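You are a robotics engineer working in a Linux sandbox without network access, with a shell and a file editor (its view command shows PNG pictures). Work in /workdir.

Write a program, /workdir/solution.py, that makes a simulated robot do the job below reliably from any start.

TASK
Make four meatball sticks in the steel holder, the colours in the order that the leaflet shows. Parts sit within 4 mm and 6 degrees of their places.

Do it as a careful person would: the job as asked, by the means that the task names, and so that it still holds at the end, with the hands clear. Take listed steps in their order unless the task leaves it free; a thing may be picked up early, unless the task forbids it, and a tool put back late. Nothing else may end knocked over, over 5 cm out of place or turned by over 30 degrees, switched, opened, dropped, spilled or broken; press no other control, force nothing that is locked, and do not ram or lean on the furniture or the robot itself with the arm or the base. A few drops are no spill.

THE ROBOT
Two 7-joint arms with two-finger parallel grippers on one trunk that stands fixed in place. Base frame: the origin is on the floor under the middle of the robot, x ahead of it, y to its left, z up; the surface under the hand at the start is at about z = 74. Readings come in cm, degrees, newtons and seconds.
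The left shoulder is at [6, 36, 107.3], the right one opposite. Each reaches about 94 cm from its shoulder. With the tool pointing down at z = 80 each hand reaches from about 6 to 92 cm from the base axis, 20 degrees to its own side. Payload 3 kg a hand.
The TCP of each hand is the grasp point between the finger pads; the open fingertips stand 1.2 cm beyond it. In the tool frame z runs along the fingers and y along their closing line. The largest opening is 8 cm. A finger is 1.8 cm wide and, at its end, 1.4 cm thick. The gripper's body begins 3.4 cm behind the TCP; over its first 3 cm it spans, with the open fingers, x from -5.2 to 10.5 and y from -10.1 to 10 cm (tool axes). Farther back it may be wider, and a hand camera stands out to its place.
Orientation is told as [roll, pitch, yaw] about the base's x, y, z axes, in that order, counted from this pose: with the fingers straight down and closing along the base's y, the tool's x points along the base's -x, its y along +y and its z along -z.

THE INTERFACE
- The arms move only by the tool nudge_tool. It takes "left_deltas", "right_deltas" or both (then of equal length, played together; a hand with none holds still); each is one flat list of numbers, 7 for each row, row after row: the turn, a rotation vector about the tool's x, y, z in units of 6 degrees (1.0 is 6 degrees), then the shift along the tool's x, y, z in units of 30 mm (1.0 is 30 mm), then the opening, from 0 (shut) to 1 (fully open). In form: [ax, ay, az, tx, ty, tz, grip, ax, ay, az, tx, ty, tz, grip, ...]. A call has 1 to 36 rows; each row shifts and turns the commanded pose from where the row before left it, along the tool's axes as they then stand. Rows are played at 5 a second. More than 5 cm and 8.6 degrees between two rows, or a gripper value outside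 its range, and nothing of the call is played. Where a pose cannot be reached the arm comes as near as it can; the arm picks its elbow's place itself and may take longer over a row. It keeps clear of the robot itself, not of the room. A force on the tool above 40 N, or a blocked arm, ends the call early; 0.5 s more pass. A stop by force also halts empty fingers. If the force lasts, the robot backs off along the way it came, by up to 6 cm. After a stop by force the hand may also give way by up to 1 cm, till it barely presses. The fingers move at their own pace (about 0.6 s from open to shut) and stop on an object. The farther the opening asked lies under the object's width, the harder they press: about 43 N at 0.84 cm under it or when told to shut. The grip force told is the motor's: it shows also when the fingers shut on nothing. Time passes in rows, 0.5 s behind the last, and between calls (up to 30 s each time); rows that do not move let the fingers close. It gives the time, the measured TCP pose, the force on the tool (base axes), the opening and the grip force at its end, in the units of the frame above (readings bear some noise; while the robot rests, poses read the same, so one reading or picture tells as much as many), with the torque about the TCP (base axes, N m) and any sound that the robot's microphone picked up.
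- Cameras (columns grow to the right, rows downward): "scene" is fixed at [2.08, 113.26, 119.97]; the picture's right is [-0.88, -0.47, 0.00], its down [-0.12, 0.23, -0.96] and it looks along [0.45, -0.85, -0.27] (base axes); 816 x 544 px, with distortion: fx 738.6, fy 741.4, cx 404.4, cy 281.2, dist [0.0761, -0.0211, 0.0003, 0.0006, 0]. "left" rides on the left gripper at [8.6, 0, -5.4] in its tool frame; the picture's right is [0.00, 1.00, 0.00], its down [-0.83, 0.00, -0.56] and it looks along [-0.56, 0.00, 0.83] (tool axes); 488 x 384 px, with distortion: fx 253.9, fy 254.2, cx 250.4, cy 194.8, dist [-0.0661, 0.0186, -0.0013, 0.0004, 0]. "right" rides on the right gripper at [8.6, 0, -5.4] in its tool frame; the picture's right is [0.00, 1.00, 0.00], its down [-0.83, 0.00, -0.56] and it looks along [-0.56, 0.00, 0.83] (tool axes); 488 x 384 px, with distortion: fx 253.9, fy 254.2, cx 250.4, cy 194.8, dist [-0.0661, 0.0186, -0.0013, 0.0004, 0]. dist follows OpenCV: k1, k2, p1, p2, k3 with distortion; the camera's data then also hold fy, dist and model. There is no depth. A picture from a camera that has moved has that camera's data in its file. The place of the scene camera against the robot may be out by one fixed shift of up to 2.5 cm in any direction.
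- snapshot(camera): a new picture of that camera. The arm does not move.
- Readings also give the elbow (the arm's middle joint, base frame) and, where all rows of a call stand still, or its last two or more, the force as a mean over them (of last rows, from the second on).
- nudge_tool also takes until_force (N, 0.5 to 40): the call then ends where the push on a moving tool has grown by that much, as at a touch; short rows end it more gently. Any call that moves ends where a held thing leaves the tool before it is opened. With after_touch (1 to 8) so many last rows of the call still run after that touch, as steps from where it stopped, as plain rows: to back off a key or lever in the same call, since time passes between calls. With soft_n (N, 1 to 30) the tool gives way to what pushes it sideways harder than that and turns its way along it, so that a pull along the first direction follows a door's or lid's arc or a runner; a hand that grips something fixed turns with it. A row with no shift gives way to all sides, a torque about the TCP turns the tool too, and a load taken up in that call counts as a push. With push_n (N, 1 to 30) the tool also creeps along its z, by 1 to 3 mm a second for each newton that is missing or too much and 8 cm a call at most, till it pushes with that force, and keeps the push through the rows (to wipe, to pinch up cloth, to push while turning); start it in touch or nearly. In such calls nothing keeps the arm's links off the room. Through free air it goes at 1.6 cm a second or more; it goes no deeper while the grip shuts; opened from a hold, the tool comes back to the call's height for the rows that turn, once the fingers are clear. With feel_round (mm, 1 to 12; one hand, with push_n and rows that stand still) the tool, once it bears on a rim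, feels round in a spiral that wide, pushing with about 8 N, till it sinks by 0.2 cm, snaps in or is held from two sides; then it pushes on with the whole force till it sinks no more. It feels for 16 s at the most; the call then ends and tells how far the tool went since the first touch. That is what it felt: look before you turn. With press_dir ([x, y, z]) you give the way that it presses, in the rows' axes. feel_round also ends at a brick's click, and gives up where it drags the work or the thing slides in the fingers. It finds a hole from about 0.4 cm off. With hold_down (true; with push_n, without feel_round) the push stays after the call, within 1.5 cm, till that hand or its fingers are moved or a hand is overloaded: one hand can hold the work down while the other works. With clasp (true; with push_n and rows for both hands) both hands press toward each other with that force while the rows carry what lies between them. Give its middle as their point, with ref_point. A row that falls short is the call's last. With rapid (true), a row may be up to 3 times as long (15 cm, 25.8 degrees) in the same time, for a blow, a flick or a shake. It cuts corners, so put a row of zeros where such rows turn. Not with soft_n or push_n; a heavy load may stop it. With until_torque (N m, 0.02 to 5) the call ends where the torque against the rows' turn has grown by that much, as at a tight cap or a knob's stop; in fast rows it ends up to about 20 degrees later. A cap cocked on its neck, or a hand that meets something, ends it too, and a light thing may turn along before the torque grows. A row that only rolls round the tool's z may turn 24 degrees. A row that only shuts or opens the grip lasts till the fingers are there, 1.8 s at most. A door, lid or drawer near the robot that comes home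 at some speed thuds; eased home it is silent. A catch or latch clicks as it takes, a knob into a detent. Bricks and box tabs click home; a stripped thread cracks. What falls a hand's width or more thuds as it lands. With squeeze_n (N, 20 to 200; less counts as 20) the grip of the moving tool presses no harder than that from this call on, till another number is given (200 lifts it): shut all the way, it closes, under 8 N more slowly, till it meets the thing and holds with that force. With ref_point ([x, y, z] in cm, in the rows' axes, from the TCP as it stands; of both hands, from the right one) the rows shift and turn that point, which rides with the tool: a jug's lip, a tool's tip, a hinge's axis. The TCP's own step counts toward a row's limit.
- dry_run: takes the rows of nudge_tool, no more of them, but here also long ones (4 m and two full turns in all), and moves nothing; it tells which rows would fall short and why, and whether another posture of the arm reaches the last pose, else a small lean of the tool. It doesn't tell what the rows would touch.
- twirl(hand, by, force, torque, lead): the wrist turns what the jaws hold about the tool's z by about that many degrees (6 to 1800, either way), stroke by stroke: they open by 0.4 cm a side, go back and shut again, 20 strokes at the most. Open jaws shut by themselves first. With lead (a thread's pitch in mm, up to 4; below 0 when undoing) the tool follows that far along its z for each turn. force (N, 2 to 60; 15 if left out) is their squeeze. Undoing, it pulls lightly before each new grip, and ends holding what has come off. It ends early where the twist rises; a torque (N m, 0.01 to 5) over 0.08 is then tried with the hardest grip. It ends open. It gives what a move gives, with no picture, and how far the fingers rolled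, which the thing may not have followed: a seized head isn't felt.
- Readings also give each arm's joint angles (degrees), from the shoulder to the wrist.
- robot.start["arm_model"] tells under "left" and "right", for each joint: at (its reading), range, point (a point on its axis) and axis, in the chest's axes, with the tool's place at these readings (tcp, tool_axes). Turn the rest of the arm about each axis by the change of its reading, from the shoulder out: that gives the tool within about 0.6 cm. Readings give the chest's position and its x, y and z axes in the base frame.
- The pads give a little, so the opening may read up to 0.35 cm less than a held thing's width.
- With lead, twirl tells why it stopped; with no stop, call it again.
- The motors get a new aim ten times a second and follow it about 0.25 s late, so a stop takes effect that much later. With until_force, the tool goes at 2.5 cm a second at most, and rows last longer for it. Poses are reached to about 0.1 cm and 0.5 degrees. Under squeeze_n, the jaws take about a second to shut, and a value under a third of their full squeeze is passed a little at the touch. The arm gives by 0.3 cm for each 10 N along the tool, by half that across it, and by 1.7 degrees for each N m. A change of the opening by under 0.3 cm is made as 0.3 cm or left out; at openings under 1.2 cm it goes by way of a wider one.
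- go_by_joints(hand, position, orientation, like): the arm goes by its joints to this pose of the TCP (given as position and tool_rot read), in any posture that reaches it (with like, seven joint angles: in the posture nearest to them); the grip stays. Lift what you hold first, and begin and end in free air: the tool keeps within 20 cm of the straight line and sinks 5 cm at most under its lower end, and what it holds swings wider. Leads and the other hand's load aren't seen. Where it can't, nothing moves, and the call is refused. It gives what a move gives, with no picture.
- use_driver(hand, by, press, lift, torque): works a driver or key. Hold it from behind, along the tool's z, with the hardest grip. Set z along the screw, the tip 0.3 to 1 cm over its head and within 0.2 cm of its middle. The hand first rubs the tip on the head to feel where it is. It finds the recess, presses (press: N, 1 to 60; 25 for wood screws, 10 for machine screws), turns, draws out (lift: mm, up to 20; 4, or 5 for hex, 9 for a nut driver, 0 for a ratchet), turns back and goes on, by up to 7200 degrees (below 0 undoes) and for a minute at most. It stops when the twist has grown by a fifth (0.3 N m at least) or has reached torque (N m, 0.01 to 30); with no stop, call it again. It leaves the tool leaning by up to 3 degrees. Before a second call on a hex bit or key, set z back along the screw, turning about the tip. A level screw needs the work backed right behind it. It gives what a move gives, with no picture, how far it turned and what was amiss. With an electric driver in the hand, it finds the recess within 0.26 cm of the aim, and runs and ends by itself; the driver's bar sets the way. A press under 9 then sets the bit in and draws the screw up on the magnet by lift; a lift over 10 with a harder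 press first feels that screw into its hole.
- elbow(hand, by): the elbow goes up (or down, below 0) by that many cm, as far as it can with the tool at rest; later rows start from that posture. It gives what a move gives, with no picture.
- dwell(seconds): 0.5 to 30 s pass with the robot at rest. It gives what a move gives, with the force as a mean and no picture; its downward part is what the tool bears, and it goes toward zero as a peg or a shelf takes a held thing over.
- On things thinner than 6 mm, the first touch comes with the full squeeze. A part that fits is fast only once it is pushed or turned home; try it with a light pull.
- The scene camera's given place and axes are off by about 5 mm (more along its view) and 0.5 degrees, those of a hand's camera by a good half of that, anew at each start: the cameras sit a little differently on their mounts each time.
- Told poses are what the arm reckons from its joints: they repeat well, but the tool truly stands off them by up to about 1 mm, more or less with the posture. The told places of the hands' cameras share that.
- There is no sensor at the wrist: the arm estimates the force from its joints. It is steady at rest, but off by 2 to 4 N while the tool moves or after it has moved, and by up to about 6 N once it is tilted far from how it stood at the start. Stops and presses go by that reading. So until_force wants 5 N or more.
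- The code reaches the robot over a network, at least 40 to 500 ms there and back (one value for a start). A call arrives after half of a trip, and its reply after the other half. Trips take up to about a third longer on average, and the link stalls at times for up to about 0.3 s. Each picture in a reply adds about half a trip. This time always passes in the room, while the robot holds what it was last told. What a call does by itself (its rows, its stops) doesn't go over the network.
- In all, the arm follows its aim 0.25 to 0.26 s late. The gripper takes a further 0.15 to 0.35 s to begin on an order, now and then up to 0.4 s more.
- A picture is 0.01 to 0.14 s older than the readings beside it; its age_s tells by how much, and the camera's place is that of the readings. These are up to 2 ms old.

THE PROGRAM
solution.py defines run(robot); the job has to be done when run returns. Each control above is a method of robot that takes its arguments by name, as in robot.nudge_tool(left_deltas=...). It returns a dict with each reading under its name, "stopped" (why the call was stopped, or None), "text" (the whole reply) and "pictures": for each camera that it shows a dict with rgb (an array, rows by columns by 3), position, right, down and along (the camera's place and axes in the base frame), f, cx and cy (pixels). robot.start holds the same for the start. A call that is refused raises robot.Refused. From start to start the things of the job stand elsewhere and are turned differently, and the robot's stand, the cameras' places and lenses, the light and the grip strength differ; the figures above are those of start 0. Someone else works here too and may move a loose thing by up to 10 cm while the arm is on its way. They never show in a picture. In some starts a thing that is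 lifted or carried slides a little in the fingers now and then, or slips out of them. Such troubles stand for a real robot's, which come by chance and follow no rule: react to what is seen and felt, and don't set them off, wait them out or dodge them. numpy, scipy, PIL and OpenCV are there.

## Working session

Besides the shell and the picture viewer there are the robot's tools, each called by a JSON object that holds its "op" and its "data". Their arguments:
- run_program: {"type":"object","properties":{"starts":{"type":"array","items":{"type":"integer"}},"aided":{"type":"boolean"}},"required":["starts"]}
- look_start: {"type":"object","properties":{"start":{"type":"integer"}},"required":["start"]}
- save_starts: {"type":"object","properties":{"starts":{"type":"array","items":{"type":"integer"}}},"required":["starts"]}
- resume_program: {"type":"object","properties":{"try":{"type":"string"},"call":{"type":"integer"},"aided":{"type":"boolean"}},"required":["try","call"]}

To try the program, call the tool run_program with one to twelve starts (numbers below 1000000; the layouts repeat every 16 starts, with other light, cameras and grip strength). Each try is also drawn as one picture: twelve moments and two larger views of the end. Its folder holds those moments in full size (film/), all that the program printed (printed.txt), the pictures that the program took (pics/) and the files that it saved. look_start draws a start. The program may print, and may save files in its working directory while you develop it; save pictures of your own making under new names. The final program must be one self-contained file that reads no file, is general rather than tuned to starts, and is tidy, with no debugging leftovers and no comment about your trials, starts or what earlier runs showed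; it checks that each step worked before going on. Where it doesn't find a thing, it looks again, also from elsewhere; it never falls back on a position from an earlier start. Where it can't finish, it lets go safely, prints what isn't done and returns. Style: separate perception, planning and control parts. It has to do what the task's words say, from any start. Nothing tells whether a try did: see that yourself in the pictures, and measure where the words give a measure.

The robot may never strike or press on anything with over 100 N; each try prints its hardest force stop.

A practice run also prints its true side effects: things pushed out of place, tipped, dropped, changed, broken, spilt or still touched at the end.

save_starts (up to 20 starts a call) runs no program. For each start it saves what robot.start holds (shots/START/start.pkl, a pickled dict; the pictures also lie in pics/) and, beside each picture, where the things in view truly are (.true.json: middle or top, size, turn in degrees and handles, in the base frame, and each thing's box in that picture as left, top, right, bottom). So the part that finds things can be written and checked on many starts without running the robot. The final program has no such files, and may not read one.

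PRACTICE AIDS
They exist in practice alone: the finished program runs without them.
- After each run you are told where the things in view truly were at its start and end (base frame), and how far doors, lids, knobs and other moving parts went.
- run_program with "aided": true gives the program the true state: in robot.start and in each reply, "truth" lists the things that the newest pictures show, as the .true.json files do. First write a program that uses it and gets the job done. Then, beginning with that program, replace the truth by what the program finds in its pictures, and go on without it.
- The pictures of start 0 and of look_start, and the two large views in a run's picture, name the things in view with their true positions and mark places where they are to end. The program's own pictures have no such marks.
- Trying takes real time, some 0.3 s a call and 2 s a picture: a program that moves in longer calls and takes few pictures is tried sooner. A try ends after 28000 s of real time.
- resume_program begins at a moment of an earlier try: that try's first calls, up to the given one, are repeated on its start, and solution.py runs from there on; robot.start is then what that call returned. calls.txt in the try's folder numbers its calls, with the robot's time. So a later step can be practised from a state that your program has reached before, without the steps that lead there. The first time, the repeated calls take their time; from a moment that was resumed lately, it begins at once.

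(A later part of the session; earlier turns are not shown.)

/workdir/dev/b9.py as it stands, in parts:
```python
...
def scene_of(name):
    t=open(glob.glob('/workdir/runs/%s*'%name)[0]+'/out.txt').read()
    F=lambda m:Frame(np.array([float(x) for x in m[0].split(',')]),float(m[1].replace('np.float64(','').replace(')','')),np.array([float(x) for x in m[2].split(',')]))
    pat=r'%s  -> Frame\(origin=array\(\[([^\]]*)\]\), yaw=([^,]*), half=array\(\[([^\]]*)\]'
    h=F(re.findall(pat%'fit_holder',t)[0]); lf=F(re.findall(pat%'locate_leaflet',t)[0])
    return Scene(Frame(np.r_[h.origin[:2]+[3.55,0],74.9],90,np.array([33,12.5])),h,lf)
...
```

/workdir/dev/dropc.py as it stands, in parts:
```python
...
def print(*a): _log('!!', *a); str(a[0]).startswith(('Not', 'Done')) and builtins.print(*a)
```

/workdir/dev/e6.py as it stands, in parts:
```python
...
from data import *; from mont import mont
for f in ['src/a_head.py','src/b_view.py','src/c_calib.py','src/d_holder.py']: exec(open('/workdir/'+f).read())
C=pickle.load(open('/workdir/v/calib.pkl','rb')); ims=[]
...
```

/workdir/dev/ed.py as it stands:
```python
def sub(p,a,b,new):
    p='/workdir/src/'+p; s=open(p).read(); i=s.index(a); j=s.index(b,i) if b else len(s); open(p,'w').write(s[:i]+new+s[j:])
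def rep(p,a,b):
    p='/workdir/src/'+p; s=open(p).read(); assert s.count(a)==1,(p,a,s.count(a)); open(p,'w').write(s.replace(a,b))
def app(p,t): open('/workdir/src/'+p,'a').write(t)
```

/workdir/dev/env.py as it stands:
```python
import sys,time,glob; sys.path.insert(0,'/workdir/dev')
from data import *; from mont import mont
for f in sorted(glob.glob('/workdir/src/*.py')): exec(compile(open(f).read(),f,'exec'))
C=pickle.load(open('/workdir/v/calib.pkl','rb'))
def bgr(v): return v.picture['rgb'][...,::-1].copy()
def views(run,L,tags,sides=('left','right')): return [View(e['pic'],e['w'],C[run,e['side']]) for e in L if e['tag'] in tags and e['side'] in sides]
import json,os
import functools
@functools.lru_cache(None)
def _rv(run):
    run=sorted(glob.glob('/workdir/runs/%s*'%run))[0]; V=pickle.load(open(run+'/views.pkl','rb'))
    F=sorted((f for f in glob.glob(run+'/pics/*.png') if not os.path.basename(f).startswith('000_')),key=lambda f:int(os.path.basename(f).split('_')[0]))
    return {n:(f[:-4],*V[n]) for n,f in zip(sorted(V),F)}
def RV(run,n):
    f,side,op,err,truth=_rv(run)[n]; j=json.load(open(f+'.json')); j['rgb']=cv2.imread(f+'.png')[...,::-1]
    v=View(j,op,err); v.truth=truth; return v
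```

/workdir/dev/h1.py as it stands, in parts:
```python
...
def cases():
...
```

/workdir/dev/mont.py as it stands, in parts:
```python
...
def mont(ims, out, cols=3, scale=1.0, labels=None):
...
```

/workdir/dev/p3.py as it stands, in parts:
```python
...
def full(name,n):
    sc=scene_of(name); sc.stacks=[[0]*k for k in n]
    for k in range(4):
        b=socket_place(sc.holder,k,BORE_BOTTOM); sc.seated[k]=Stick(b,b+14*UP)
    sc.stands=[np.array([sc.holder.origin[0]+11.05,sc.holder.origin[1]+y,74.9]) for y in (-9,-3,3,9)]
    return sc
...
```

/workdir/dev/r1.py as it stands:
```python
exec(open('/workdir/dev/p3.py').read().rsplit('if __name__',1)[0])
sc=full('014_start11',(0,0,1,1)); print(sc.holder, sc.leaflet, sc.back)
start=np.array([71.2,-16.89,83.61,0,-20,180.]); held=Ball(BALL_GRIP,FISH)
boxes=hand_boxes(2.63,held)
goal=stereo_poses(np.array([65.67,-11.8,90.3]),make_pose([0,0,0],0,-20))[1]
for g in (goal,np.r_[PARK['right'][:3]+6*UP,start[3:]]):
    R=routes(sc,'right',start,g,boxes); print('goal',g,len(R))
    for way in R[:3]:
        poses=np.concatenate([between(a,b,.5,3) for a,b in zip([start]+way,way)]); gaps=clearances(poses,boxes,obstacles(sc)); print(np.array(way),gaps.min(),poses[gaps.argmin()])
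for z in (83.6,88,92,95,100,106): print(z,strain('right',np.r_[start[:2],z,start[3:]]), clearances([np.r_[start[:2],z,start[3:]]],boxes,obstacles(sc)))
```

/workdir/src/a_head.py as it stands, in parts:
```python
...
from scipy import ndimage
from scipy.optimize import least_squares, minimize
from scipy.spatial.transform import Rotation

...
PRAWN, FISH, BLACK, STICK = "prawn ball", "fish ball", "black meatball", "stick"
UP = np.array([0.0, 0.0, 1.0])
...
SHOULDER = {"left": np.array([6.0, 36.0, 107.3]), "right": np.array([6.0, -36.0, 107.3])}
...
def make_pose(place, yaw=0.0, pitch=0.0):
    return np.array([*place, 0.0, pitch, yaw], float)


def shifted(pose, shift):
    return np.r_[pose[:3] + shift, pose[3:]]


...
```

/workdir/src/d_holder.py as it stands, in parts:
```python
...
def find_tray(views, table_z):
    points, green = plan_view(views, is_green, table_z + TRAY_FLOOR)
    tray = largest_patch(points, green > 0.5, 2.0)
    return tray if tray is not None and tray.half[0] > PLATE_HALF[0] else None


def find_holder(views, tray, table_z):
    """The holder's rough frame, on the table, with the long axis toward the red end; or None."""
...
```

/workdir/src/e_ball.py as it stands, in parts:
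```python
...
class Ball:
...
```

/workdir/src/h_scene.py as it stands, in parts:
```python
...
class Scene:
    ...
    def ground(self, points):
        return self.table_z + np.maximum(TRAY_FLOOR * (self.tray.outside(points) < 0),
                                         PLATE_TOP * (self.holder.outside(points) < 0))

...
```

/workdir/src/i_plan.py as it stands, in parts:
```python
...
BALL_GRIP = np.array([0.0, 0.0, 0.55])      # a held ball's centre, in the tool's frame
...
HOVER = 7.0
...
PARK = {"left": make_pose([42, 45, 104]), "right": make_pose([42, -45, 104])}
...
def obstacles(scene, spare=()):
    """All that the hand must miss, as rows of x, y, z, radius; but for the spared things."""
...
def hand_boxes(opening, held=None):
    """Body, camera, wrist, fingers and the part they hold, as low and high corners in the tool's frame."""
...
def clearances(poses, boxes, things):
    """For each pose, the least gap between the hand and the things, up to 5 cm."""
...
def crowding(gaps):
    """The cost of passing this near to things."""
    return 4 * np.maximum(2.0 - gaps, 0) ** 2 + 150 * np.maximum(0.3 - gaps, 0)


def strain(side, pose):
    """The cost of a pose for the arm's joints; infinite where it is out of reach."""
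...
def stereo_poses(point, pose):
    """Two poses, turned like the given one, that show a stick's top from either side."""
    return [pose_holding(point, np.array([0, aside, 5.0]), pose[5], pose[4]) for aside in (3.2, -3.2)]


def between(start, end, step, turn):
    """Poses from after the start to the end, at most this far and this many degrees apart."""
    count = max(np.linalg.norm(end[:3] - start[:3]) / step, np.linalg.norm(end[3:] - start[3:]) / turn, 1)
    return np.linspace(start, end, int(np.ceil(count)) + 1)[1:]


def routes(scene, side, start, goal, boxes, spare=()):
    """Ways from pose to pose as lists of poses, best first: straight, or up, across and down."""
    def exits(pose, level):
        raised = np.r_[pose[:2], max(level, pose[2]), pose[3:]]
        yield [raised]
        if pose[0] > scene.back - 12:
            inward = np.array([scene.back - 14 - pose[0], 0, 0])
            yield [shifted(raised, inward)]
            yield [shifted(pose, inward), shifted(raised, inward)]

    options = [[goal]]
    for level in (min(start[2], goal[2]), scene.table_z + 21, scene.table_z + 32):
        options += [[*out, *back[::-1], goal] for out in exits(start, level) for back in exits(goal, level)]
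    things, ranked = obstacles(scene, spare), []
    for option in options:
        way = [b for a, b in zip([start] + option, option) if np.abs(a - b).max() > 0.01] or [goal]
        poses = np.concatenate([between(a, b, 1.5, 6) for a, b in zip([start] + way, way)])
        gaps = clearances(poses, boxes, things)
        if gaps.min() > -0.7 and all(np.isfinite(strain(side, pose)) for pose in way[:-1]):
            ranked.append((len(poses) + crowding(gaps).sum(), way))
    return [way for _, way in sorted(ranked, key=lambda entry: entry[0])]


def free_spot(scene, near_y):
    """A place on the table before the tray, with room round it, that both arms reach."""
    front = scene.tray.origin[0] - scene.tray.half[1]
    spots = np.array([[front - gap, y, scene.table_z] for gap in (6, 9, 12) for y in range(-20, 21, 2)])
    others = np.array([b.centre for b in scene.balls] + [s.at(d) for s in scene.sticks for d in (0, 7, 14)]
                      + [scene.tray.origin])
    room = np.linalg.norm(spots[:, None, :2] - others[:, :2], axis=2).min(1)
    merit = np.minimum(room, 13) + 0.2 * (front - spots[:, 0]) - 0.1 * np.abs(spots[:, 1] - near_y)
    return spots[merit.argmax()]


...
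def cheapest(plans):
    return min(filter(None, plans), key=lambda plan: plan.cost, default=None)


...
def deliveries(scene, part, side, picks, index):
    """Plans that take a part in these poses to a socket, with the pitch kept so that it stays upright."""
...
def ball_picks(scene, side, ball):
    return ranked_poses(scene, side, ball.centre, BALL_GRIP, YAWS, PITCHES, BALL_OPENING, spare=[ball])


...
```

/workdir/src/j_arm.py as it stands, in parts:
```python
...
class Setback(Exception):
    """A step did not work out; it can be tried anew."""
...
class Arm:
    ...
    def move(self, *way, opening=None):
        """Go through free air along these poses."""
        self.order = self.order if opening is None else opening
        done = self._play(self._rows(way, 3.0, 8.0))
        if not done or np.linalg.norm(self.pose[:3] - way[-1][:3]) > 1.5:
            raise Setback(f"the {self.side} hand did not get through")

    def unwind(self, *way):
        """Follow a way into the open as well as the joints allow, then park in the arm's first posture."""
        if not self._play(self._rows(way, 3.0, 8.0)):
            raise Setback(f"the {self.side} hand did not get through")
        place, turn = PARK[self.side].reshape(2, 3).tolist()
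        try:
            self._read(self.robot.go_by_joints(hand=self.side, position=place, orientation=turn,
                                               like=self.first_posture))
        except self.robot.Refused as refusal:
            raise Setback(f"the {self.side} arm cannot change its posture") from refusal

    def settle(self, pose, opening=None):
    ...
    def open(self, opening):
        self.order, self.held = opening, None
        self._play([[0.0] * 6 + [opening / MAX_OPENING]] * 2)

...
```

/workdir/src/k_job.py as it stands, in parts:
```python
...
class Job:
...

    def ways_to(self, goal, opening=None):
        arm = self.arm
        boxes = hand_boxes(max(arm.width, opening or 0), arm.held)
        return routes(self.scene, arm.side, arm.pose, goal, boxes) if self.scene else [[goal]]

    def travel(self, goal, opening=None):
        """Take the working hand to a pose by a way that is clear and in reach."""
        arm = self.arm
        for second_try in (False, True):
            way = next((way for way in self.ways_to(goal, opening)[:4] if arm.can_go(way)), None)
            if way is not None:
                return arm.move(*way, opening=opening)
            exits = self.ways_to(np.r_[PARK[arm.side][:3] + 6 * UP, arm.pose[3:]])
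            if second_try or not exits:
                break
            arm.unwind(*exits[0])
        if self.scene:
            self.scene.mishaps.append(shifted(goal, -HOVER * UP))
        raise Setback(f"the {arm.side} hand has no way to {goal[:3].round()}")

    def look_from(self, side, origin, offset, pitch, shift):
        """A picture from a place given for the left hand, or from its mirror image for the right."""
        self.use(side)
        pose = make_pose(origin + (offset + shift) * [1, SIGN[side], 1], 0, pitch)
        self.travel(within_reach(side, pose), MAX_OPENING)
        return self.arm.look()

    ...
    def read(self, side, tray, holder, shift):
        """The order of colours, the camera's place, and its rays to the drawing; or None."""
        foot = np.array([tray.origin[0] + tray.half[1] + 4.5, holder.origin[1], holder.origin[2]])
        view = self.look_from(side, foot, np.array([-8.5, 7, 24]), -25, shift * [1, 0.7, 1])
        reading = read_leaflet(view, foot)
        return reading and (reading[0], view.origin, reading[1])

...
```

```bash
cd /workdir && cp -r src /tmp/src_ctx4 && cat > /tmp/e.py <<'E'
exec(open('/workdir/dev/ed.py').read())
sub('i_plan.py','def routes(','def free_spot(','''def way_points(scene, side, pose):
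    """Poses by which the hand may leave or reach a pose: drawn back, raised, or set upright."""
    xs = {pose[0], min(pose[0], scene.back - 14)}
    zs = {max(pose[2], scene.table_z + level) for level in (0, 18.5, 21, 32)}
    pitches = {pose[4], 0.0} if abs(pose[4]) > 2 else {pose[4]}
    poses = [make_pose([x, pose[1], z], pose[5], pitch) for x, z, pitch in itertools.product(xs, zs, pitches)]
    return [p for p in poses if np.abs(p - pose).max() > 1.5 and np.isfinite(strain(side, p))]


def routes(scene, side, start, goal, boxes):
    """Ways from pose to pose as lists of poses, best first; none is tighter than its own ends are.

    A leg between two way points is checked only once it lies on the shortest way left.
    """
    things = obstacles(scene)
    start_gap, goal_gap = clearances([start, goal], boxes, things)
    least_gap = min(start_gap, max(goal_gap, -0.5), 0.5) - 0.15
    nodes = np.array([start, goal, *way_points(scene, side, start), *way_points(scene, side, goal)])
    legs = [[between(a, b, 1.0, 4.0) for b in nodes] for a in nodes]
    costs, checked = np.array([[len(leg) + 2.0 for leg in row] for row in legs]), set()
    while True:
        totals, before = dijkstra(costs, indices=0, return_predecessors=True)
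        if np.isinf(totals[1]):
            return
        path = [1]
        while path[0] != 0:
            path.insert(0, before[path[0]])
        pairs = list(zip(path, path[1:]))
        if checked.issuperset(pairs):
            yield list(nodes[path[1:]])
            costs[max(pairs, key=lambda pair: costs[pair])] = np.inf
        for a, b in set(pairs) - checked:
            gaps = clearances(legs[a][b], boxes, things)
            costs[a, b] += crowding(gaps).sum() if gaps.min() > least_gap else np.inf
            checked.add((a, b))


''')
rep('a_head.py','from scipy.spatial.transform','from scipy.sparse.csgraph import dijkstra\nfrom scipy.spatial.transform')
rep('a_head.py','least_squares, minimize','least_squares')
sub('k_job.py','    def ways_to(','    def look_from(','''    def ways_to(self, goal, opening=None):
        """The few best ways for the working hand to a pose."""
        arm = self.arm
        boxes = hand_boxes(max(arm.width, opening or 0), arm.held)
        return itertools.islice(routes(self.scene, arm.side, arm.pose, goal, boxes) if self.scene else [[goal]], 4)

    def travel(self, goal, opening=None):
        """Take the working hand to a pose by a way that is clear and in reach; if need be, in a new posture."""
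        arm = self.arm
        way = next(filter(arm.can_go, self.ways_to(goal, opening)), None)
        if way is None and (way_out := next(self.ways_to(np.r_[PARK[arm.side][:3] + 6 * UP, arm.pose[3:]]), None)):
            arm.unwind(*way_out)
            way = next(filter(arm.can_go, self.ways_to(goal, opening)), None)
        if way is None:
            if self.scene:
                self.scene.mishaps.append(shifted(goal, -HOVER * UP))
            raise Setback(f"the {arm.side} hand has no way to {goal[:3].round()}")
        arm.move(*way, opening=opening)

''')
rep('j_arm.py','''        except self.robot.Refused as refusal:
            raise Setback(f"the {self.side} arm cannot change its posture") from refusal
''','''        except self.robot.Refused:
            print(f"the {self.side} arm keeps its posture")
''')
E
python /tmp/e.py; grep -n minimize src/*.py; cat > dev/r2.py <<'E'
exec(open('/workdir/dev/p3.py').read().rsplit('if __name__',1)[0])
import time
def worst(sc,start,way,boxes):
    poses=np.concatenate([between(a,b,.4,2) for a,b in zip([start]+way,way)]); return clearances(poses,boxes,obstacles(sc)).min(),len(poses)*.4
rng=np.random.default_rng(0)
for name in sys.argv[1:]:
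  sc=full(name,(2,2,2,2)); o=sc.holder.origin; T=[]; G=[]; bad=0
  for it in range(40):
    p=o+[rng.uniform(-12,16),rng.uniform(-30,30),0]; p[2]=sc.ground(p)+1.2
    if (np.linalg.norm(obstacles(sc)[:,:3]-p,axis=1)-obstacles(sc)[:,3]).min()<1.2: continue
    b=Ball(p,FISH); sc.balls=[b]; idx=rng.integers(4)
    plan=cheapest(pl for s in SHOULDER for pl in deliveries(sc,b,s,ball_picks(sc,s,b),idx))
    if plan is None: sc.balls=[]; continue
    hov=shifted(plan.pick,HOVER*UP); cases=[(PARK[plan.side],hov,None),(make_pose(o+[-7,0,20],0,-10),hov,None)]
    goal=stereo_poses(plan.place[:3],plan.place)[0] if plan.place is not None else make_pose([45,0,83],0,plan.pick[4])
    cases.append((hov,goal,Ball(BALL_GRIP,FISH)))
    for s,g,held in cases:
        if held: sc.balls=[]
        boxes=hand_boxes(2.6 if held else 4.6,held); t=time.time(); way=next(routes(sc,plan.side,s,g,boxes),None); T.append(time.time()-t)
        if way is None: bad+=1; print('NONE',name,p-o,plan.side,round(plan.cost),s,g); continue
        w,l=worst(sc,s,way,boxes); G.append(w)
        if w<0.6: print('tight',round(w,2),clearances([s,g],boxes,obstacles(sc)),p-o,plan.pick[4:],round(plan.cost),len(way))
  print(name,'n',len(T),'none',bad,'time',np.mean(T),np.max(T),'gap',np.percentile(G,[0,5,25,50]),flush=True)
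E
python dev/r1.py 2>&1 | tail -3; timeout 550 python dev/r2.py 014_start11 012_start5 012_start6
```

```text
    R=routes(sc,'right',start,g,boxes); print('goal',g,len(R))
                                                       ~~~^^^
TypeError: object of type 'generator' has no len()
tight -0.49 [ 0.54 -0.49] [  2.71 -11.39   3.5 ] [ 60. -60.] 62 3
tight -0.49 [ 0.88 -0.49] [-2.54 -6.5   3.5 ] [ 60. 180.] 69 2
NONE 014_start11 [13.96 -3.58  2.1 ] right 8 [ 42. -45. 104.   0.   0.   0.] [ 79.55 -18.69  83.68   0.     0.     0.  ]
NONE 014_start11 [13.96 -3.58  2.1 ] right 8 [ 58.59 -15.11  94.03   0.   -10.     0.  ] [ 79.55 -18.69  83.68   0.     0.     0.  ]
NONE 014_start11 [13.96 -3.58  2.1 ] right 8 [ 79.55 -18.69  83.68   0.     0.     0.  ] [ 65.6  -15.06  95.33   0.     0.     0.  ]
tight 0.37 [5.   0.37] [1.93 1.76 3.5 ] [30.  0.] 187 2
tight 0.37 [5.   0.37] [1.93 1.76 3.5 ] [30.  0.] 187 2
tight -0.01 [-0.32  5.  ] [1.93 1.76 3.5 ] [30.  0.] 187 4
NONE 014_start11 [10.   -5.12  2.1 ] right 21 [ 42. -45. 104.   0.   0.   0.] [ 75.69 -20.07  83.67   0.    20.    60.  ]
NONE 014_start11 [10.   -5.12  2.1 ] right 21 [ 58.59 -15.11  94.03   0.   -10.     0.  ] [ 75.69 -20.07  83.67   0.    20.    60.  ]
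NONE 014_start11 [10.   -5.12  2.1 ] right 21 [ 75.69 -20.07  83.67   0.    20.    60.  ] [ 67.31 -15.06  95.03   0.    20.     0.  ]
014_start11 n 90 none 6 time 0.038701409763760034 0.1640479564666748 gap [-0.49  0.43  1.37  1.93]
012_start5 n 78 none 0 time 0.02348633301563752 0.09679651260375977 gap [1.02 1.15 1.65 2.2 ]
NONE 012_start6 [2.73 1.41 3.5 ] right 116 [ 42. -45. 104.   0.   0.   0.] [63.63 -8.42 85.1   0.   40.    0.  ]
NONE 012_start6 [2.73 1.41 3.5 ] right 116 [ 53.55  -9.83  94.     0.   -10.     0.  ] [63.63 -8.42 85.1   0.   40.    0.  ]
NONE 012_start6 [2.73 1.41 3.5 ] right 116 [63.63 -8.42 85.1   0.   40.    0.  ] [45.  0. 83.  0. 40.  0.]
tight 0.53 [5.   0.85] [13.55 15.96  2.1 ] [0. 0.] 5 1
NONE 012_start6 [10.78  6.17  2.1 ] right 22 [ 42. -45. 104.   0.   0.   0.] [ 71.42  -3.82  83.64   0.    20.   -60.  ]
NONE 012_start6 [10.78  6.17  2.1 ] right 22 [ 53.55  -9.83  94.     0.   -10.     0.  ] [ 71.42  -3.82  83.64   0.    20.   -60.  ]
NONE 012_start6 [10.78  6.17  2.1 ] right 22 [ 71.42  -3.82  83.64   0.    20.   -60.  ] [ 62.29 -22.78  95.     0.    20.     0.  ]
NONE 012_start6 [13.59 -1.43  2.1 ] right 6 [ 42. -45. 104.   0.   0.   0.] [ 74.14 -11.26  83.65   0.     0.     0.  ]
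NONE 012_start6 [13.59 -1.43  2.1 ] right 6 [ 53.55  -9.83  94.     0.   -10.     0.  ] [ 74.14 -11.26  83.65   0.     0.     0.  ]
tight 0.37 [0.85 3.72] [13.59 -1.43  2.1 ] [0. 0.] 6 1
012_start6 n 96 none 8 time 0.028917027016480763 0.1970229148864746 gap [0.37 0.8  1.44 1.89]
```

```bash
cd /workdir && cat > /tmp/e.py <<'E'
exec(open('/workdir/dev/ed.py').read())
sub('i_plan.py','def between(','def routes(','''def steps_between(start, end, step, turn):
    """How many steps of at most this length and this many degrees lead from pose to pose."""
    change = end - start
    count = np.maximum(np.linalg.norm(change[..., :3], axis=-1) / step, np.linalg.norm(change[..., 3:], axis=-1) / turn)
    return np.maximum(np.ceil(count), 1)


def between(start, end, step, turn):
    """The poses of those steps, from after the start to the end."""
    return np.linspace(start, end, int(steps_between(start, end, step, turn)) + 1)[1:]


def way_points(scene, side, pose):
    """Poses by which the hand may leave or reach a pose: drawn back, raised, or leaning less or more."""
    xs = {min(pose[0], scene.back - gap) for gap in (-50, 7, 10, 14)}
    zs = {max(pose[2], scene.table_z + level) for level in (0, 18.5, 21, 32)}
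    pitches = {pose[4], *(pitch for pitch in (-20, 0, 20) if abs(pitch - pose[4]) > 2)}
    poses = [make_pose([x, pose[1], z], pose[5], pitch) for x, z, pitch in itertools.product(xs, zs, pitches)]
    return [p for p in poses if np.abs(p - pose).max() > 1.5 and np.isfinite(strain(side, p))]


''')
rep('i_plan.py','''    nodes = np.array([start, goal, *way_points(scene, side, start), *way_points(scene, side, goal)])
    legs = [[between(a, b, 1.0, 4.0) for b in nodes] for a in nodes]
    costs, checked = np.array([[len(leg) + 2.0 for leg in row] for row in legs]), set()
''','''    nodes = np.array([start, goal, *way_points(scene, side, start), *way_points(scene, side, goal)])
    nodes = nodes[(np.arange(len(nodes)) < 2) | (clearances(nodes, boxes, things) > least_gap)]
    costs, checked = steps_between(nodes[:, None], nodes, 1.0, 4.0) + 2, set()
''')
rep('i_plan.py','clearances(legs[a][b], boxes, things)','clearances(between(nodes[a], nodes[b], 1.0, 4.0), boxes, things)')
E
python /tmp/e.py;  timeout 550 python dev/r2.py 014_start11 012_start5 012_start6 012_start10 013_start13
```

```text
tight -0.49 [ 0.54 -0.49] [  2.71 -11.39   3.5 ] [ 60. -60.] 62 3
tight -0.49 [ 0.88 -0.49] [-2.54 -6.5   3.5 ] [ 60. 180.] 69 3
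tight 0.39 [5.   0.85] [13.96 -3.58  2.1 ] [0. 0.] 8 3
tight 0.39 [5.   0.85] [13.96 -3.58  2.1 ] [0. 0.] 8 3
tight 0.39 [0.85 3.72] [13.96 -3.58  2.1 ] [0. 0.] 8 3
tight 0.37 [5.   0.37] [1.93 1.76 3.5 ] [30.  0.] 187 2
tight 0.37 [5.   0.37] [1.93 1.76 3.5 ] [30.  0.] 187 2
tight -0.01 [-0.32  5.  ] [1.93 1.76 3.5 ] [30.  0.] 187 3
tight 0.59 [5.   1.43] [10.   -5.12  2.1 ] [20. 60.] 21 2
tight 0.59 [5.   1.43] [10.   -5.12  2.1 ] [20. 60.] 21 2
tight 0.59 [1.43 3.62] [10.   -5.12  2.1 ] [20. 60.] 21 2
014_start11 n 90 none 0 time 0.08340104420979817 0.4617283344268799 gap [-0.49  0.38  1.15  1.86]
012_start5 n 78 none 0 time 0.037597161072951094 0.1638641357421875 gap [1.12 1.3  1.69 2.19]
tight 0.58 [0.43 1.84] [2.73 1.41 3.5 ] [40.  0.] 116 4
tight 0.59 [5.   0.85] [13.55 15.96  2.1 ] [0. 0.] 5 2
tight 0.59 [0.85 3.72] [13.55 15.96  2.1 ] [0. 0.] 5 2
NONE 012_start6 [10.78  6.17  2.1 ] right 22 [ 42. -45. 104.   0.   0.   0.] [ 71.42  -3.82  83.64   0.    20.   -60.  ]
NONE 012_start6 [10.78  6.17  2.1 ] right 22 [ 53.55  -9.83  94.     0.   -10.     0.  ] [ 71.42  -3.82  83.64   0.    20.   -60.  ]
NONE 012_start6 [10.78  6.17  2.1 ] right 22 [ 71.42  -3.82  83.64   0.    20.   -60.  ] [ 62.29 -22.78  95.     0.    20.     0.  ]
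tight 0.28 [5.   0.85] [13.59 -1.43  2.1 ] [0. 0.] 6 2
tight 0.28 [5.   0.85] [13.59 -1.43  2.1 ] [0. 0.] 6 2
tight 0.28 [0.85 3.72] [13.59 -1.43  2.1 ] [0. 0.] 6 2
012_start6 n 96 none 3 time 0.05646087974309921 0.24157118797302246 gap [0.28 0.59 1.43 1.88]
tight 0.55 [5.   0.86] [13.23 -9.5   2.1 ] [0. 0.] 8 2
tight 0.55 [5.   0.86] [13.23 -9.5   2.1 ] [0. 0.] 8 2
tight 0.55 [0.86 3.72] [13.23 -9.5   2.1 ] [0. 0.] 8 2
012_start10 n 78 none 0 time 0.048595379560421675 0.2740192413330078 gap [0.55 1.39 1.55 2.04]
tight 0.39 [5.   0.64] [ 2.56 -4.4   3.5 ] [50. 15.] 137 2
tight 0.39 [5.   0.64] [ 2.56 -4.4   3.5 ] [50. 15.] 137 2
NONE 013_start13 [ 2.56 -4.4   3.5 ] right 137 [ 63.65 -19.2   85.06   0.    50.    15.  ] [45.  0. 83.  0. 50.  0.]
tight 0.38 [5.  1.5] [11.02 -6.52  2.1 ] [ 20. -60.] 22 3
tight 0.38 [5.  1.5] [11.02 -6.52  2.1 ] [ 20. -60.] 22 3
tight 0.38 [1.5  3.63] [11.02 -6.52  2.1 ] [ 20. -60.] 22 3
NONE 013_start13 [ 2.56 -2.23  3.5 ] right 147 [ 42. -45. 104.   0.   0.   0.] [ 63.66 -17.25  85.06   0.    50.   -15.  ]
NONE 013_start13 [ 2.56 -2.23  3.5 ] right 147 [ 53.69 -14.91  94.     0.   -10.     0.  ] [ 63.66 -17.25  85.06   0.    50.   -15.  ]
NONE 013_start13 [ 2.56 -2.23  3.5 ] right 147 [ 63.66 -17.25  85.06   0.    50.   -15.  ] [45.  0. 83.  0. 50.  0.]
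tight 0.4 [5.   0.88] [11.55 -0.81  2.1 ] [ 0. 45.] 11 2
tight 0.4 [5.   0.88] [11.55 -0.81  2.1 ] [ 0. 45.] 11 2
tight 0.4 [0.88 3.72] [11.55 -0.81  2.1 ] [ 0. 45.] 11 2
013_start13 n 96 none 4 time 0.06631061683098476 0.5919444561004639 gap [0.38 0.4  1.53 1.89]
```

```bash
cd /workdir && cat > /tmp/e.py <<'E'
exec(open('/workdir/dev/ed.py').read())
rep('i_plan.py','def routes(scene, side, start, goal, boxes):','def routes(scene, side, start, goal, boxes, slack=0.15):')
rep('i_plan.py','max(goal_gap, -0.5), 0.5) - 0.15','max(goal_gap, -0.5), 0.5) - slack')
rep('i_plan.py','best first; none is tighter than its own ends are.','best first; none is tighter than its own ends, but for a slack.')
sub('k_job.py','    def ways_to(','    def look_from(','''    def ways_to(self, goal, opening=None, **options):
        """The few best ways for the working hand to a pose."""
        arm = self.arm
        if self.scene is None:
            return iter([[goal]])
        boxes = hand_boxes(max(arm.width, opening or 0), arm.held)
        return itertools.islice(routes(self.scene, arm.side, arm.pose, goal, boxes, **options), 4)

    def travel(self, goal, opening=None):
        """Take the working hand to a pose by a way that is clear and in reach; if need be, in a new posture."""
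        arm = self.arm
        way = next(filter(arm.can_go, self.ways_to(goal, opening)), None)
        if way is None:
            for way_out in self.ways_to(np.r_[PARK[arm.side][:3] + 6 * UP, arm.pose[3:]], slack=0.7):
                arm.unwind(*way_out)
                way = next(filter(arm.can_go, self.ways_to(goal, opening)), None)
                break
        if way is None:
            if self.scene:
                self.scene.mishaps.append(shifted(goal, -HOVER * UP))
            raise Setback(f"the {arm.side} hand has no way to {goal[:3].round()}")
        arm.move(*way, opening=opening)

''')
E
python /tmp/e.py; grep -n "fit_holder  ->" runs/01[2-4]*/out.txt | cut -c1-200 | head -30; grep -n "> search" runs/01[2-4]*/out.txt | head -40
```

```text
runs/012_start10/out.txt:26:= fit_holder  -> Frame(origin=array([65.76, -4.82, 74.05]), yaw=np.float64(89.93211747760179), half=array([13.,  3.]))
runs/012_start10/out.txt:34:= fit_holder  -> Frame(origin=array([65.87, -4.82, 73.98]), yaw=np.float64(90.31183553633905), half=array([13.,  3.]))
runs/012_start4/out.txt:26:= fit_holder  -> Frame(origin=array([60.65,  4.96, 74.07]), yaw=np.float64(90.03831128049711), half=array([13.,  3.]))
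runs/012_start4/out.txt:34:= fit_holder  -> Frame(origin=array([60.58,  4.94, 74.02]), yaw=np.float64(89.97182646486988), half=array([13.,  3.]))
runs/012_start5/out.txt:26:= fit_holder  -> Frame(origin=array([70.72,  0.08, 74.02]), yaw=np.float64(90.11264818752075), half=array([13.,  3.]))
runs/012_start5/out.txt:34:= fit_holder  -> Frame(origin=array([70.78, -0.04, 73.99]), yaw=np.float64(89.8470422248294), half=array([13.,  3.]))
runs/012_start6/out.txt:26:= fit_holder  -> Frame(origin=array([60.55, -9.83, 74.  ]), yaw=np.float64(90.16036197997634), half=array([13.,  3.]))
runs/012_start6/out.txt:34:= fit_holder  -> Frame(origin=array([60.59, -9.95, 73.92]), yaw=np.float64(90.41721478857728), half=array([13.,  3.]))
runs/012_start8/out.txt:26:= fit_holder  -> Frame(origin=array([60.57,  0.12, 74.04]), yaw=np.float64(90.14807908162668), half=array([13.,  3.]))
runs/012_start8/out.txt:34:= fit_holder  -> Frame(origin=array([60.62, -0.12, 74.06]), yaw=np.float64(89.72991112422612), half=array([13.,  3.]))
runs/012_start9/out.txt:26:= fit_holder  -> Frame(origin=array([ 65.79, -14.99,  74.02]), yaw=np.float64(89.9674682773859), half=array([13.,  3.]))
runs/012_start9/out.txt:34:= fit_holder  -> Frame(origin=array([ 65.77, -14.93,  73.99]), yaw=np.float64(90.0528034763294), half=array([13.,  3.]))
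runs/013_start13/out.txt:26:= fit_holder  -> Frame(origin=array([ 60.69, -14.91,  74.  ]), yaw=np.float64(90.03896165625926), half=array([13.,  3.]))
runs/013_start13/out.txt:34:= fit_holder  -> Frame(origin=array([ 60.62, -14.98,  73.99]), yaw=np.float64(90.06221346101746), half=array([13.,  3.]))
runs/013_start7/out.txt:26:= fit_holder  -> Frame(origin=array([60.76, -4.84, 73.97]), yaw=np.float64(89.74350240754505), half=array([13.,  3.]))
runs/013_start7/out.txt:34:= fit_holder  -> Frame(origin=array([60.7 , -4.93, 73.98]), yaw=np.float64(90.00924109999592), half=array([13.,  3.]))
runs/014_start11/out.txt:26:= fit_holder  -> Frame(origin=array([ 65.59, -15.11,  74.03]), yaw=np.float64(89.88127979746488), half=array([13.,  3.]))
runs/014_start11/out.txt:34:= fit_holder  -> Frame(origin=array([ 65.75, -14.98,  73.98]), yaw=np.float64(90.05881700779102), half=array([13.,  3.]))
runs/014_start12/out.txt:26:= fit_holder  -> Frame(origin=array([ 60.62, -10.05,  73.98]), yaw=np.float64(89.9677323566941), half=array([13.,  3.]))
runs/014_start12/out.txt:34:= fit_holder  -> Frame(origin=array([ 60.63, -10.02,  73.97]), yaw=np.float64(90.09737509197421), half=array([13.,  3.]))
runs/012_start10/out.txt:188:  > search (<function Job.add_ball.<locals>.<lambda> at 0x7f3695ff54e0>) t=161
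runs/012_start10/out.txt:1053:  > search (<function Job.add_ball.<locals>.<lambda> at 0x7f3695e74900>) t=717
runs/012_start5/out.txt:319:  > search (<function Job.add_ball.<locals>.<lambda> at 0x7f57a29ae8e0>) t=270
runs/012_start5/out.txt:603:  > search (<function Job.add_ball.<locals>.<lambda> at 0x7f57a2a41d00>) t=488
runs/012_start8/out.txt:40:  > search (<function Job.seat_stick.<locals>.<lambda> at 0x7fa2c9cefd80>) t=49
runs/014_start11/out.txt:221:  > search (<function Job.add_ball.<locals>.<lambda> at 0x7f9a6ab75f80>) t=221
runs/014_start11/out.txt:632:  > search (<function Job.add_ball.<locals>.<lambda> at 0x7f9a6ab75580>) t=570
runs/014_start11/out.txt:1282:  > search (<function Job.add_ball.<locals>.<lambda> at 0x7f9a6ab75da0>) t=1094
runs/014_start11/out.txt:1333:  > search (<function Job.add_ball.<locals>.<lambda> at 0x7f9a6ab77100>) t=1158
runs/014_start11/out.txt:1393:  > search (<function Job.add_ball.<locals>.<lambda> at 0x7f9a6ab76340>) t=1223
runs/014_start11/out.txt:1629:  > search (<function Job.seat_stick.<locals>.<lambda> at 0x7f9a6a580360>) t=1406
runs/014_start11/out.txt:1663:  > search (<function Job.seat_stick.<locals>.<lambda> at 0x7f9a6a5dc040>) t=1445
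runs/014_start11/out.txt:1697:  > search (<function Job.seat_stick.<locals>.<lambda> at 0x7f9a6a583e20>) t=1485
runs/014_start11/out.txt:1731:  > search (<function Job.seat_stick.<locals>.<lambda> at 0x7f9a6a5dccc0>) t=1528
runs/014_start11/out.txt:1765:  > search (<function Job.seat_stick.<locals>.<lambda> at 0x7f9a6a5814e0>) t=1568
runs/014_start11/out.txt:1806:  > search (<function Job.seat_stick.<locals>.<lambda> at 0x7f9a6a5dc540>) t=1622
runs/014_start11/out.txt:1845:  > search (<function Job.seat_stick.<locals>.<lambda> at 0x7f9a6a583f60>) t=1674
runs/014_start11/out.txt:1879:  > search (<function Job.seat_stick.<locals>.<lambda> at 0x7f9a6ab76200>) t=1715
runs/014_start11/out.txt:1913:  > search (<function Job.seat_stick.<locals>.<lambda> at 0x7f9a6a5de480>) t=1757
runs/014_start11/out.txt:1947:  > search (<function Job.seat_stick.<locals>.<lambda> at 0x7f9a6ab77560>) t=1798
runs/014_start11/out.txt:1981:  > search (<function Job.seat_stick.<locals>.<lambda> at 0x7f9a6a5dd440>) t=1838
runs/014_start11/out.txt:2015:  > search (<function Job.seat_stick.<locals>.<lambda> at 0x7f9a6a5de5c0>) t=1878
runs/014_start11/out.txt:2049:  > search (<function Job.seat_stick.<locals>.<lambda> at 0x7f9a6a5de5c0>) t=1916
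runs/014_start11/out.txt:2083:  > search (<function Job.seat_stick.<locals>.<lambda> at 0x7f9a6a5df380>) t=1954
runs/014_start11/out.txt:2117:  > search (<function Job.seat_stick.<locals>.<lambda> at 0x7f9a6a5df380>) t=1992
runs/014_start11/out.txt:2151:  > search (<function Job.seat_stick.<locals>.<lambda> at 0x7f9a6a5de0c0>) t=2031
runs/014_start11/out.txt:2185:  > search (<function Job.seat_stick.<locals>.<lambda> at 0x7f9a6a5dccc0>) t=2069
runs/014_start11/out.txt:2219:  > search (<function Job.seat_stick.<locals>.<lambda> at 0x7f9a6ab762a0>) t=2110
runs/014_start11/out.txt:2253:  > search (<function Job.seat_stick.<locals>.<lambda> at 0x7f9a6a5dc4a0>) t=2149
runs/014_start11/out.txt:2287:  > search (<function Job.seat_stick.<locals>.<lambda> at 0x7f9a6ab75ee0>) t=2189
runs/014_start11/out.txt:2326:  > search (<function Job.seat_stick.<locals>.<lambda> at 0x7f9a6a5dcd60>) t=2236
runs/014_start11/out.txt:2360:  > search (<function Job.seat_stick.<locals>.<lambda> at 0x7f9a6a580a40>) t=2274
runs/014_start11/out.txt:2401:  > search (<function Job.seat_stick.<locals>.<lambda> at 0x7f9a6ab75c60>) t=2327
runs/014_start11/out.txt:2435:  > search (<function Job.seat_stick.<locals>.<lambda> at 0x7f9a6a5de2a0>) t=2366
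runs/014_start11/out.txt:2470:  > search (<function Job.add_ball.<locals>.<lambda> at 0x7f9a6ab77560>) t=2404
runs/014_start11/out.txt:2543:  > search (<function Job.add_ball.<locals>.<lambda> at 0x7f9a6a5814e0>) t=2481
runs/014_start11/out.txt:2584:  > search (<function Job.add_ball.<locals>.<lambda> at 0x7f9a6ab76660>) t=2534
runs/014_start11/out.txt:2704:  > search (<function Job.seat_stick.<locals>.<lambda> at 0x7f9a6ab777e0>) t=2627
runs/014_start11/out.txt:2738:  > search (<function Job.seat_stick.<locals>.<lambda> at 0x7f9a6ad8d1c0>) t=2667
runs/014_start11/out.txt:2772:  > search (<function Job.seat_stick.<locals>.<lambda> at 0x7f9a6ad8d1c0>) t=2707
```

```bash
cd /workdir && cat > dev/q1.py <<'E'
exec(open('/workdir/dev/b9.py').read().rsplit('if __name__',1)[0])
def searches(name):
    t=open(glob.glob('/workdir/runs/%s*'%name)[0]+'/out.txt').read()
    for blk in t.split('> search')[1:]:
        blk=re.split(r'\n> ',blk)[0]
        yield [int(n) for n in re.findall(r'look V(\d+)',blk)]
if __name__=='__main__':
  for name in ['012_start10','012_start5','012_start8','014_start12','014_start11']:
    sc=scene_of(name); print(name,sc.holder.origin,sc.holder.yaw)
    for ns in list(searches(name))[:8]:
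        vs=[RV(name,n) for n in ns[:4]]
        tray=find_tray(vs,74); h=find_holder(vs,sc.tray,74)
        print('  ',ns[:4],tray and tray.origin,h and (h.origin,round(h.yaw,1)),[t['centre'][:2] for t in vs[-1].truth if 'stick' in t['name'] and t['centre'][2]>83])
E
python dev/q1.py
```

```text
012_start10 [65.76 -4.82 74.05] 89.93211747760179
   [156, 159, 162, 165] [69.38 -4.88 74.9 ] (array([65.88, -5.5 , 74.  ]), np.float64(90.0)) [[65.7, 4.8], [65.9, -1.8], [65.8, -8.0], [65.7, -14.7]]
   [714, 717, 720, 723] [ 69.38 -12.62  74.9 ] (array([66.35, -4.37, 74.  ]), np.float64(88.9)) [[65.7, 4.9], [65.7, -1.7], [65.7, -14.7]]
012_start5 [70.72  0.08 74.02] 90.11264818752075
   [242, 245, 248, 251] [74.38 -0.38 74.9 ] (array([71.25,  0.38, 74.  ]), np.float64(90.0)) [[70.6, 9.8], [70.9, 3.2], [70.6, -3.2], [70.8, -9.8]]
   [441, 444, 447, 450] [74.38 -0.25 74.9 ] (array([71.12,  0.38, 74.  ]), np.float64(90.0)) [[70.7, 9.8], [70.9, 3.2], [70.6, -3.2], [70.8, -9.8]]
012_start8 [60.57  0.12 74.04] 90.14807908162668
   [51, 54, 57, 60] [64.12 -0.63 74.9 ] (array([60.62,  0.25, 74.  ]), np.float64(90.0)) []
014_start12 [ 60.62 -10.05  73.98] 89.9677323566941
   [178, 181, 184, 187] [ 64.12 -10.38  74.9 ] (array([60.5 , -9.88, 74.  ]), np.float64(90.0)) [[60.8, -0.4], [60.8, -6.9], [60.7, -13.3], [60.6, -19.7]]
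   [251, 254, 257, 260] [ 64.   -10.12  74.9 ] (array([60.88, -9.62, 74.  ]), np.float64(90.0)) [[60.8, -0.4], [60.6, -7.0], [60.7, -13.3], [60.6, -19.8]]
   [317, 320, 323, 326] [ 64.   -10.25  74.9 ] (array([ 61.25, -10.12,  74.  ]), np.float64(90.0)) [[60.6, -0.2], [60.6, -7.0], [60.7, -13.3], [60.6, -19.8]]
   [405, 408, 411, 414] [ 64.12 -14.62  74.9 ] (array([61.38, -9.25, 74.  ]), np.float64(90.0)) [[60.6, -0.2], [60.6, -7.0], [60.6, -13.2], [60.6, -19.8]]
   [484, 487, 490, 493] [ 64.   -10.25  74.9 ] (array([61.25, -9.62, 74.  ]), np.float64(90.0)) [[60.7, -0.2], [60.5, -6.8], [60.6, -13.2], [60.6, -19.8]]
   [510, 513, 516, 519] [ 64.12 -10.25  74.9 ] (array([61.35, -9.61, 74.  ]), np.float64(90.6)) [[60.7, -0.2], [60.5, -6.8], [60.6, -13.2], [60.6, -19.8]]
   [568, 571, 574, 577] [ 64.   -10.12  74.9 ] (array([61.  , -9.62, 74.  ]), np.float64(90.0)) [[60.4, -0.3], [60.5, -6.8], [60.6, -13.2], [60.6, -19.8]]
   [620, 623, 626, 629] [ 64.   -10.25  74.9 ] (array([61.75, -9.38, 74.  ]), np.float64(90.0)) [[60.6, -0.2], [60.5, -6.8], [60.6, -13.2], [60.6, -19.8]]
014_start11 [ 65.59 -15.11  74.03] 89.88127979746488
   [180, 183, 186, 189] [ 69.   -15.63  74.9 ] None [[65.9, -5.3], [65.9, -11.6], [65.9, -18.1], [65.5, -24.8]]
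   [484, 487, 490, 493] [ 69.   -15.38  74.9 ] (array([ 65.84, -16.38,  74.  ]), np.float64(86.3)) [[66.7, -6.7], [66.3, -13.2], [66.0, -20.1], [65.5, -26.3]]
   [961, 964, 967, 970] [ 69.   -15.25  74.9 ] (array([ 65.81, -17.55,  74.  ]), np.float64(86.7)) [[66.7, -6.7], [66.3, -13.2], [66.0, -20.1], [65.5, -26.3]]
   [1010, 1013, 1016, 1019] [ 69.   -19.13  74.9 ] (array([ 66.18, -16.36,  74.  ]), np.float64(86.2)) [[66.7, -6.7], [66.3, -13.2], [65.8, -19.7], [65.5, -26.3]]
   [1064, 1067, 1070, 1073] [ 69.   -15.25  74.9 ] (array([ 65.97, -16.38,  74.  ]), np.float64(86.8)) [[66.7, -6.7], [66.3, -13.2], [65.8, -19.7], [65.4, -26.4]]
   [1244, 1247, 1250, 1253] [ 69.02 -15.81  74.9 ] (array([ 66.25, -17.35,  74.  ]), np.float64(87.3)) [[66.7, -6.7], [66.3, -13.2], [65.8, -19.7], [65.4, -26.4]]
   [1282, 1285, 1288, 1291] [ 69.25 -15.13  74.9 ] (array([ 66.48, -16.33,  74.  ]), np.float64(86.2)) [[66.7, -6.7], [66.3, -13.2], [65.8, -19.7], [65.4, -26.4]]
   [1320, 1323, 1326, 1329] [ 69.   -15.25  74.9 ] (array([ 66.29, -17.56,  74.  ]), np.float64(86.8)) [[66.7, -6.7], [66.3, -13.2], [65.8, -19.7], [65.4, -26.4]]
```

```bash
cd /workdir && cat > dev/q2.py <<'E'
exec(open('/workdir/dev/q1.py').read().rsplit('if __name__',1)[0])
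S=list(searches('014_start11')); print(S[5],S[6])
sc=scene_of('014_start11')
ims=[]
for n in S[5][:6]:
    v=RV('014_start11',n); im=cv2.resize(bgr(v),None,fx=1.3,fy=1.3); ims.append(im)
mont(ims,'v/t.png',3,labels=[str(n) for n in S[5][:6]])
E
python dev/q2.py
```

```text
[1244, 1247, 1250, 1253, 1256, 1259, 1264, 1267, 1270, 1273, 1276, 1279] [1282, 1285, 1288, 1291, 1294, 1297, 1302, 1305, 1308, 1311, 1314, 1317]
```

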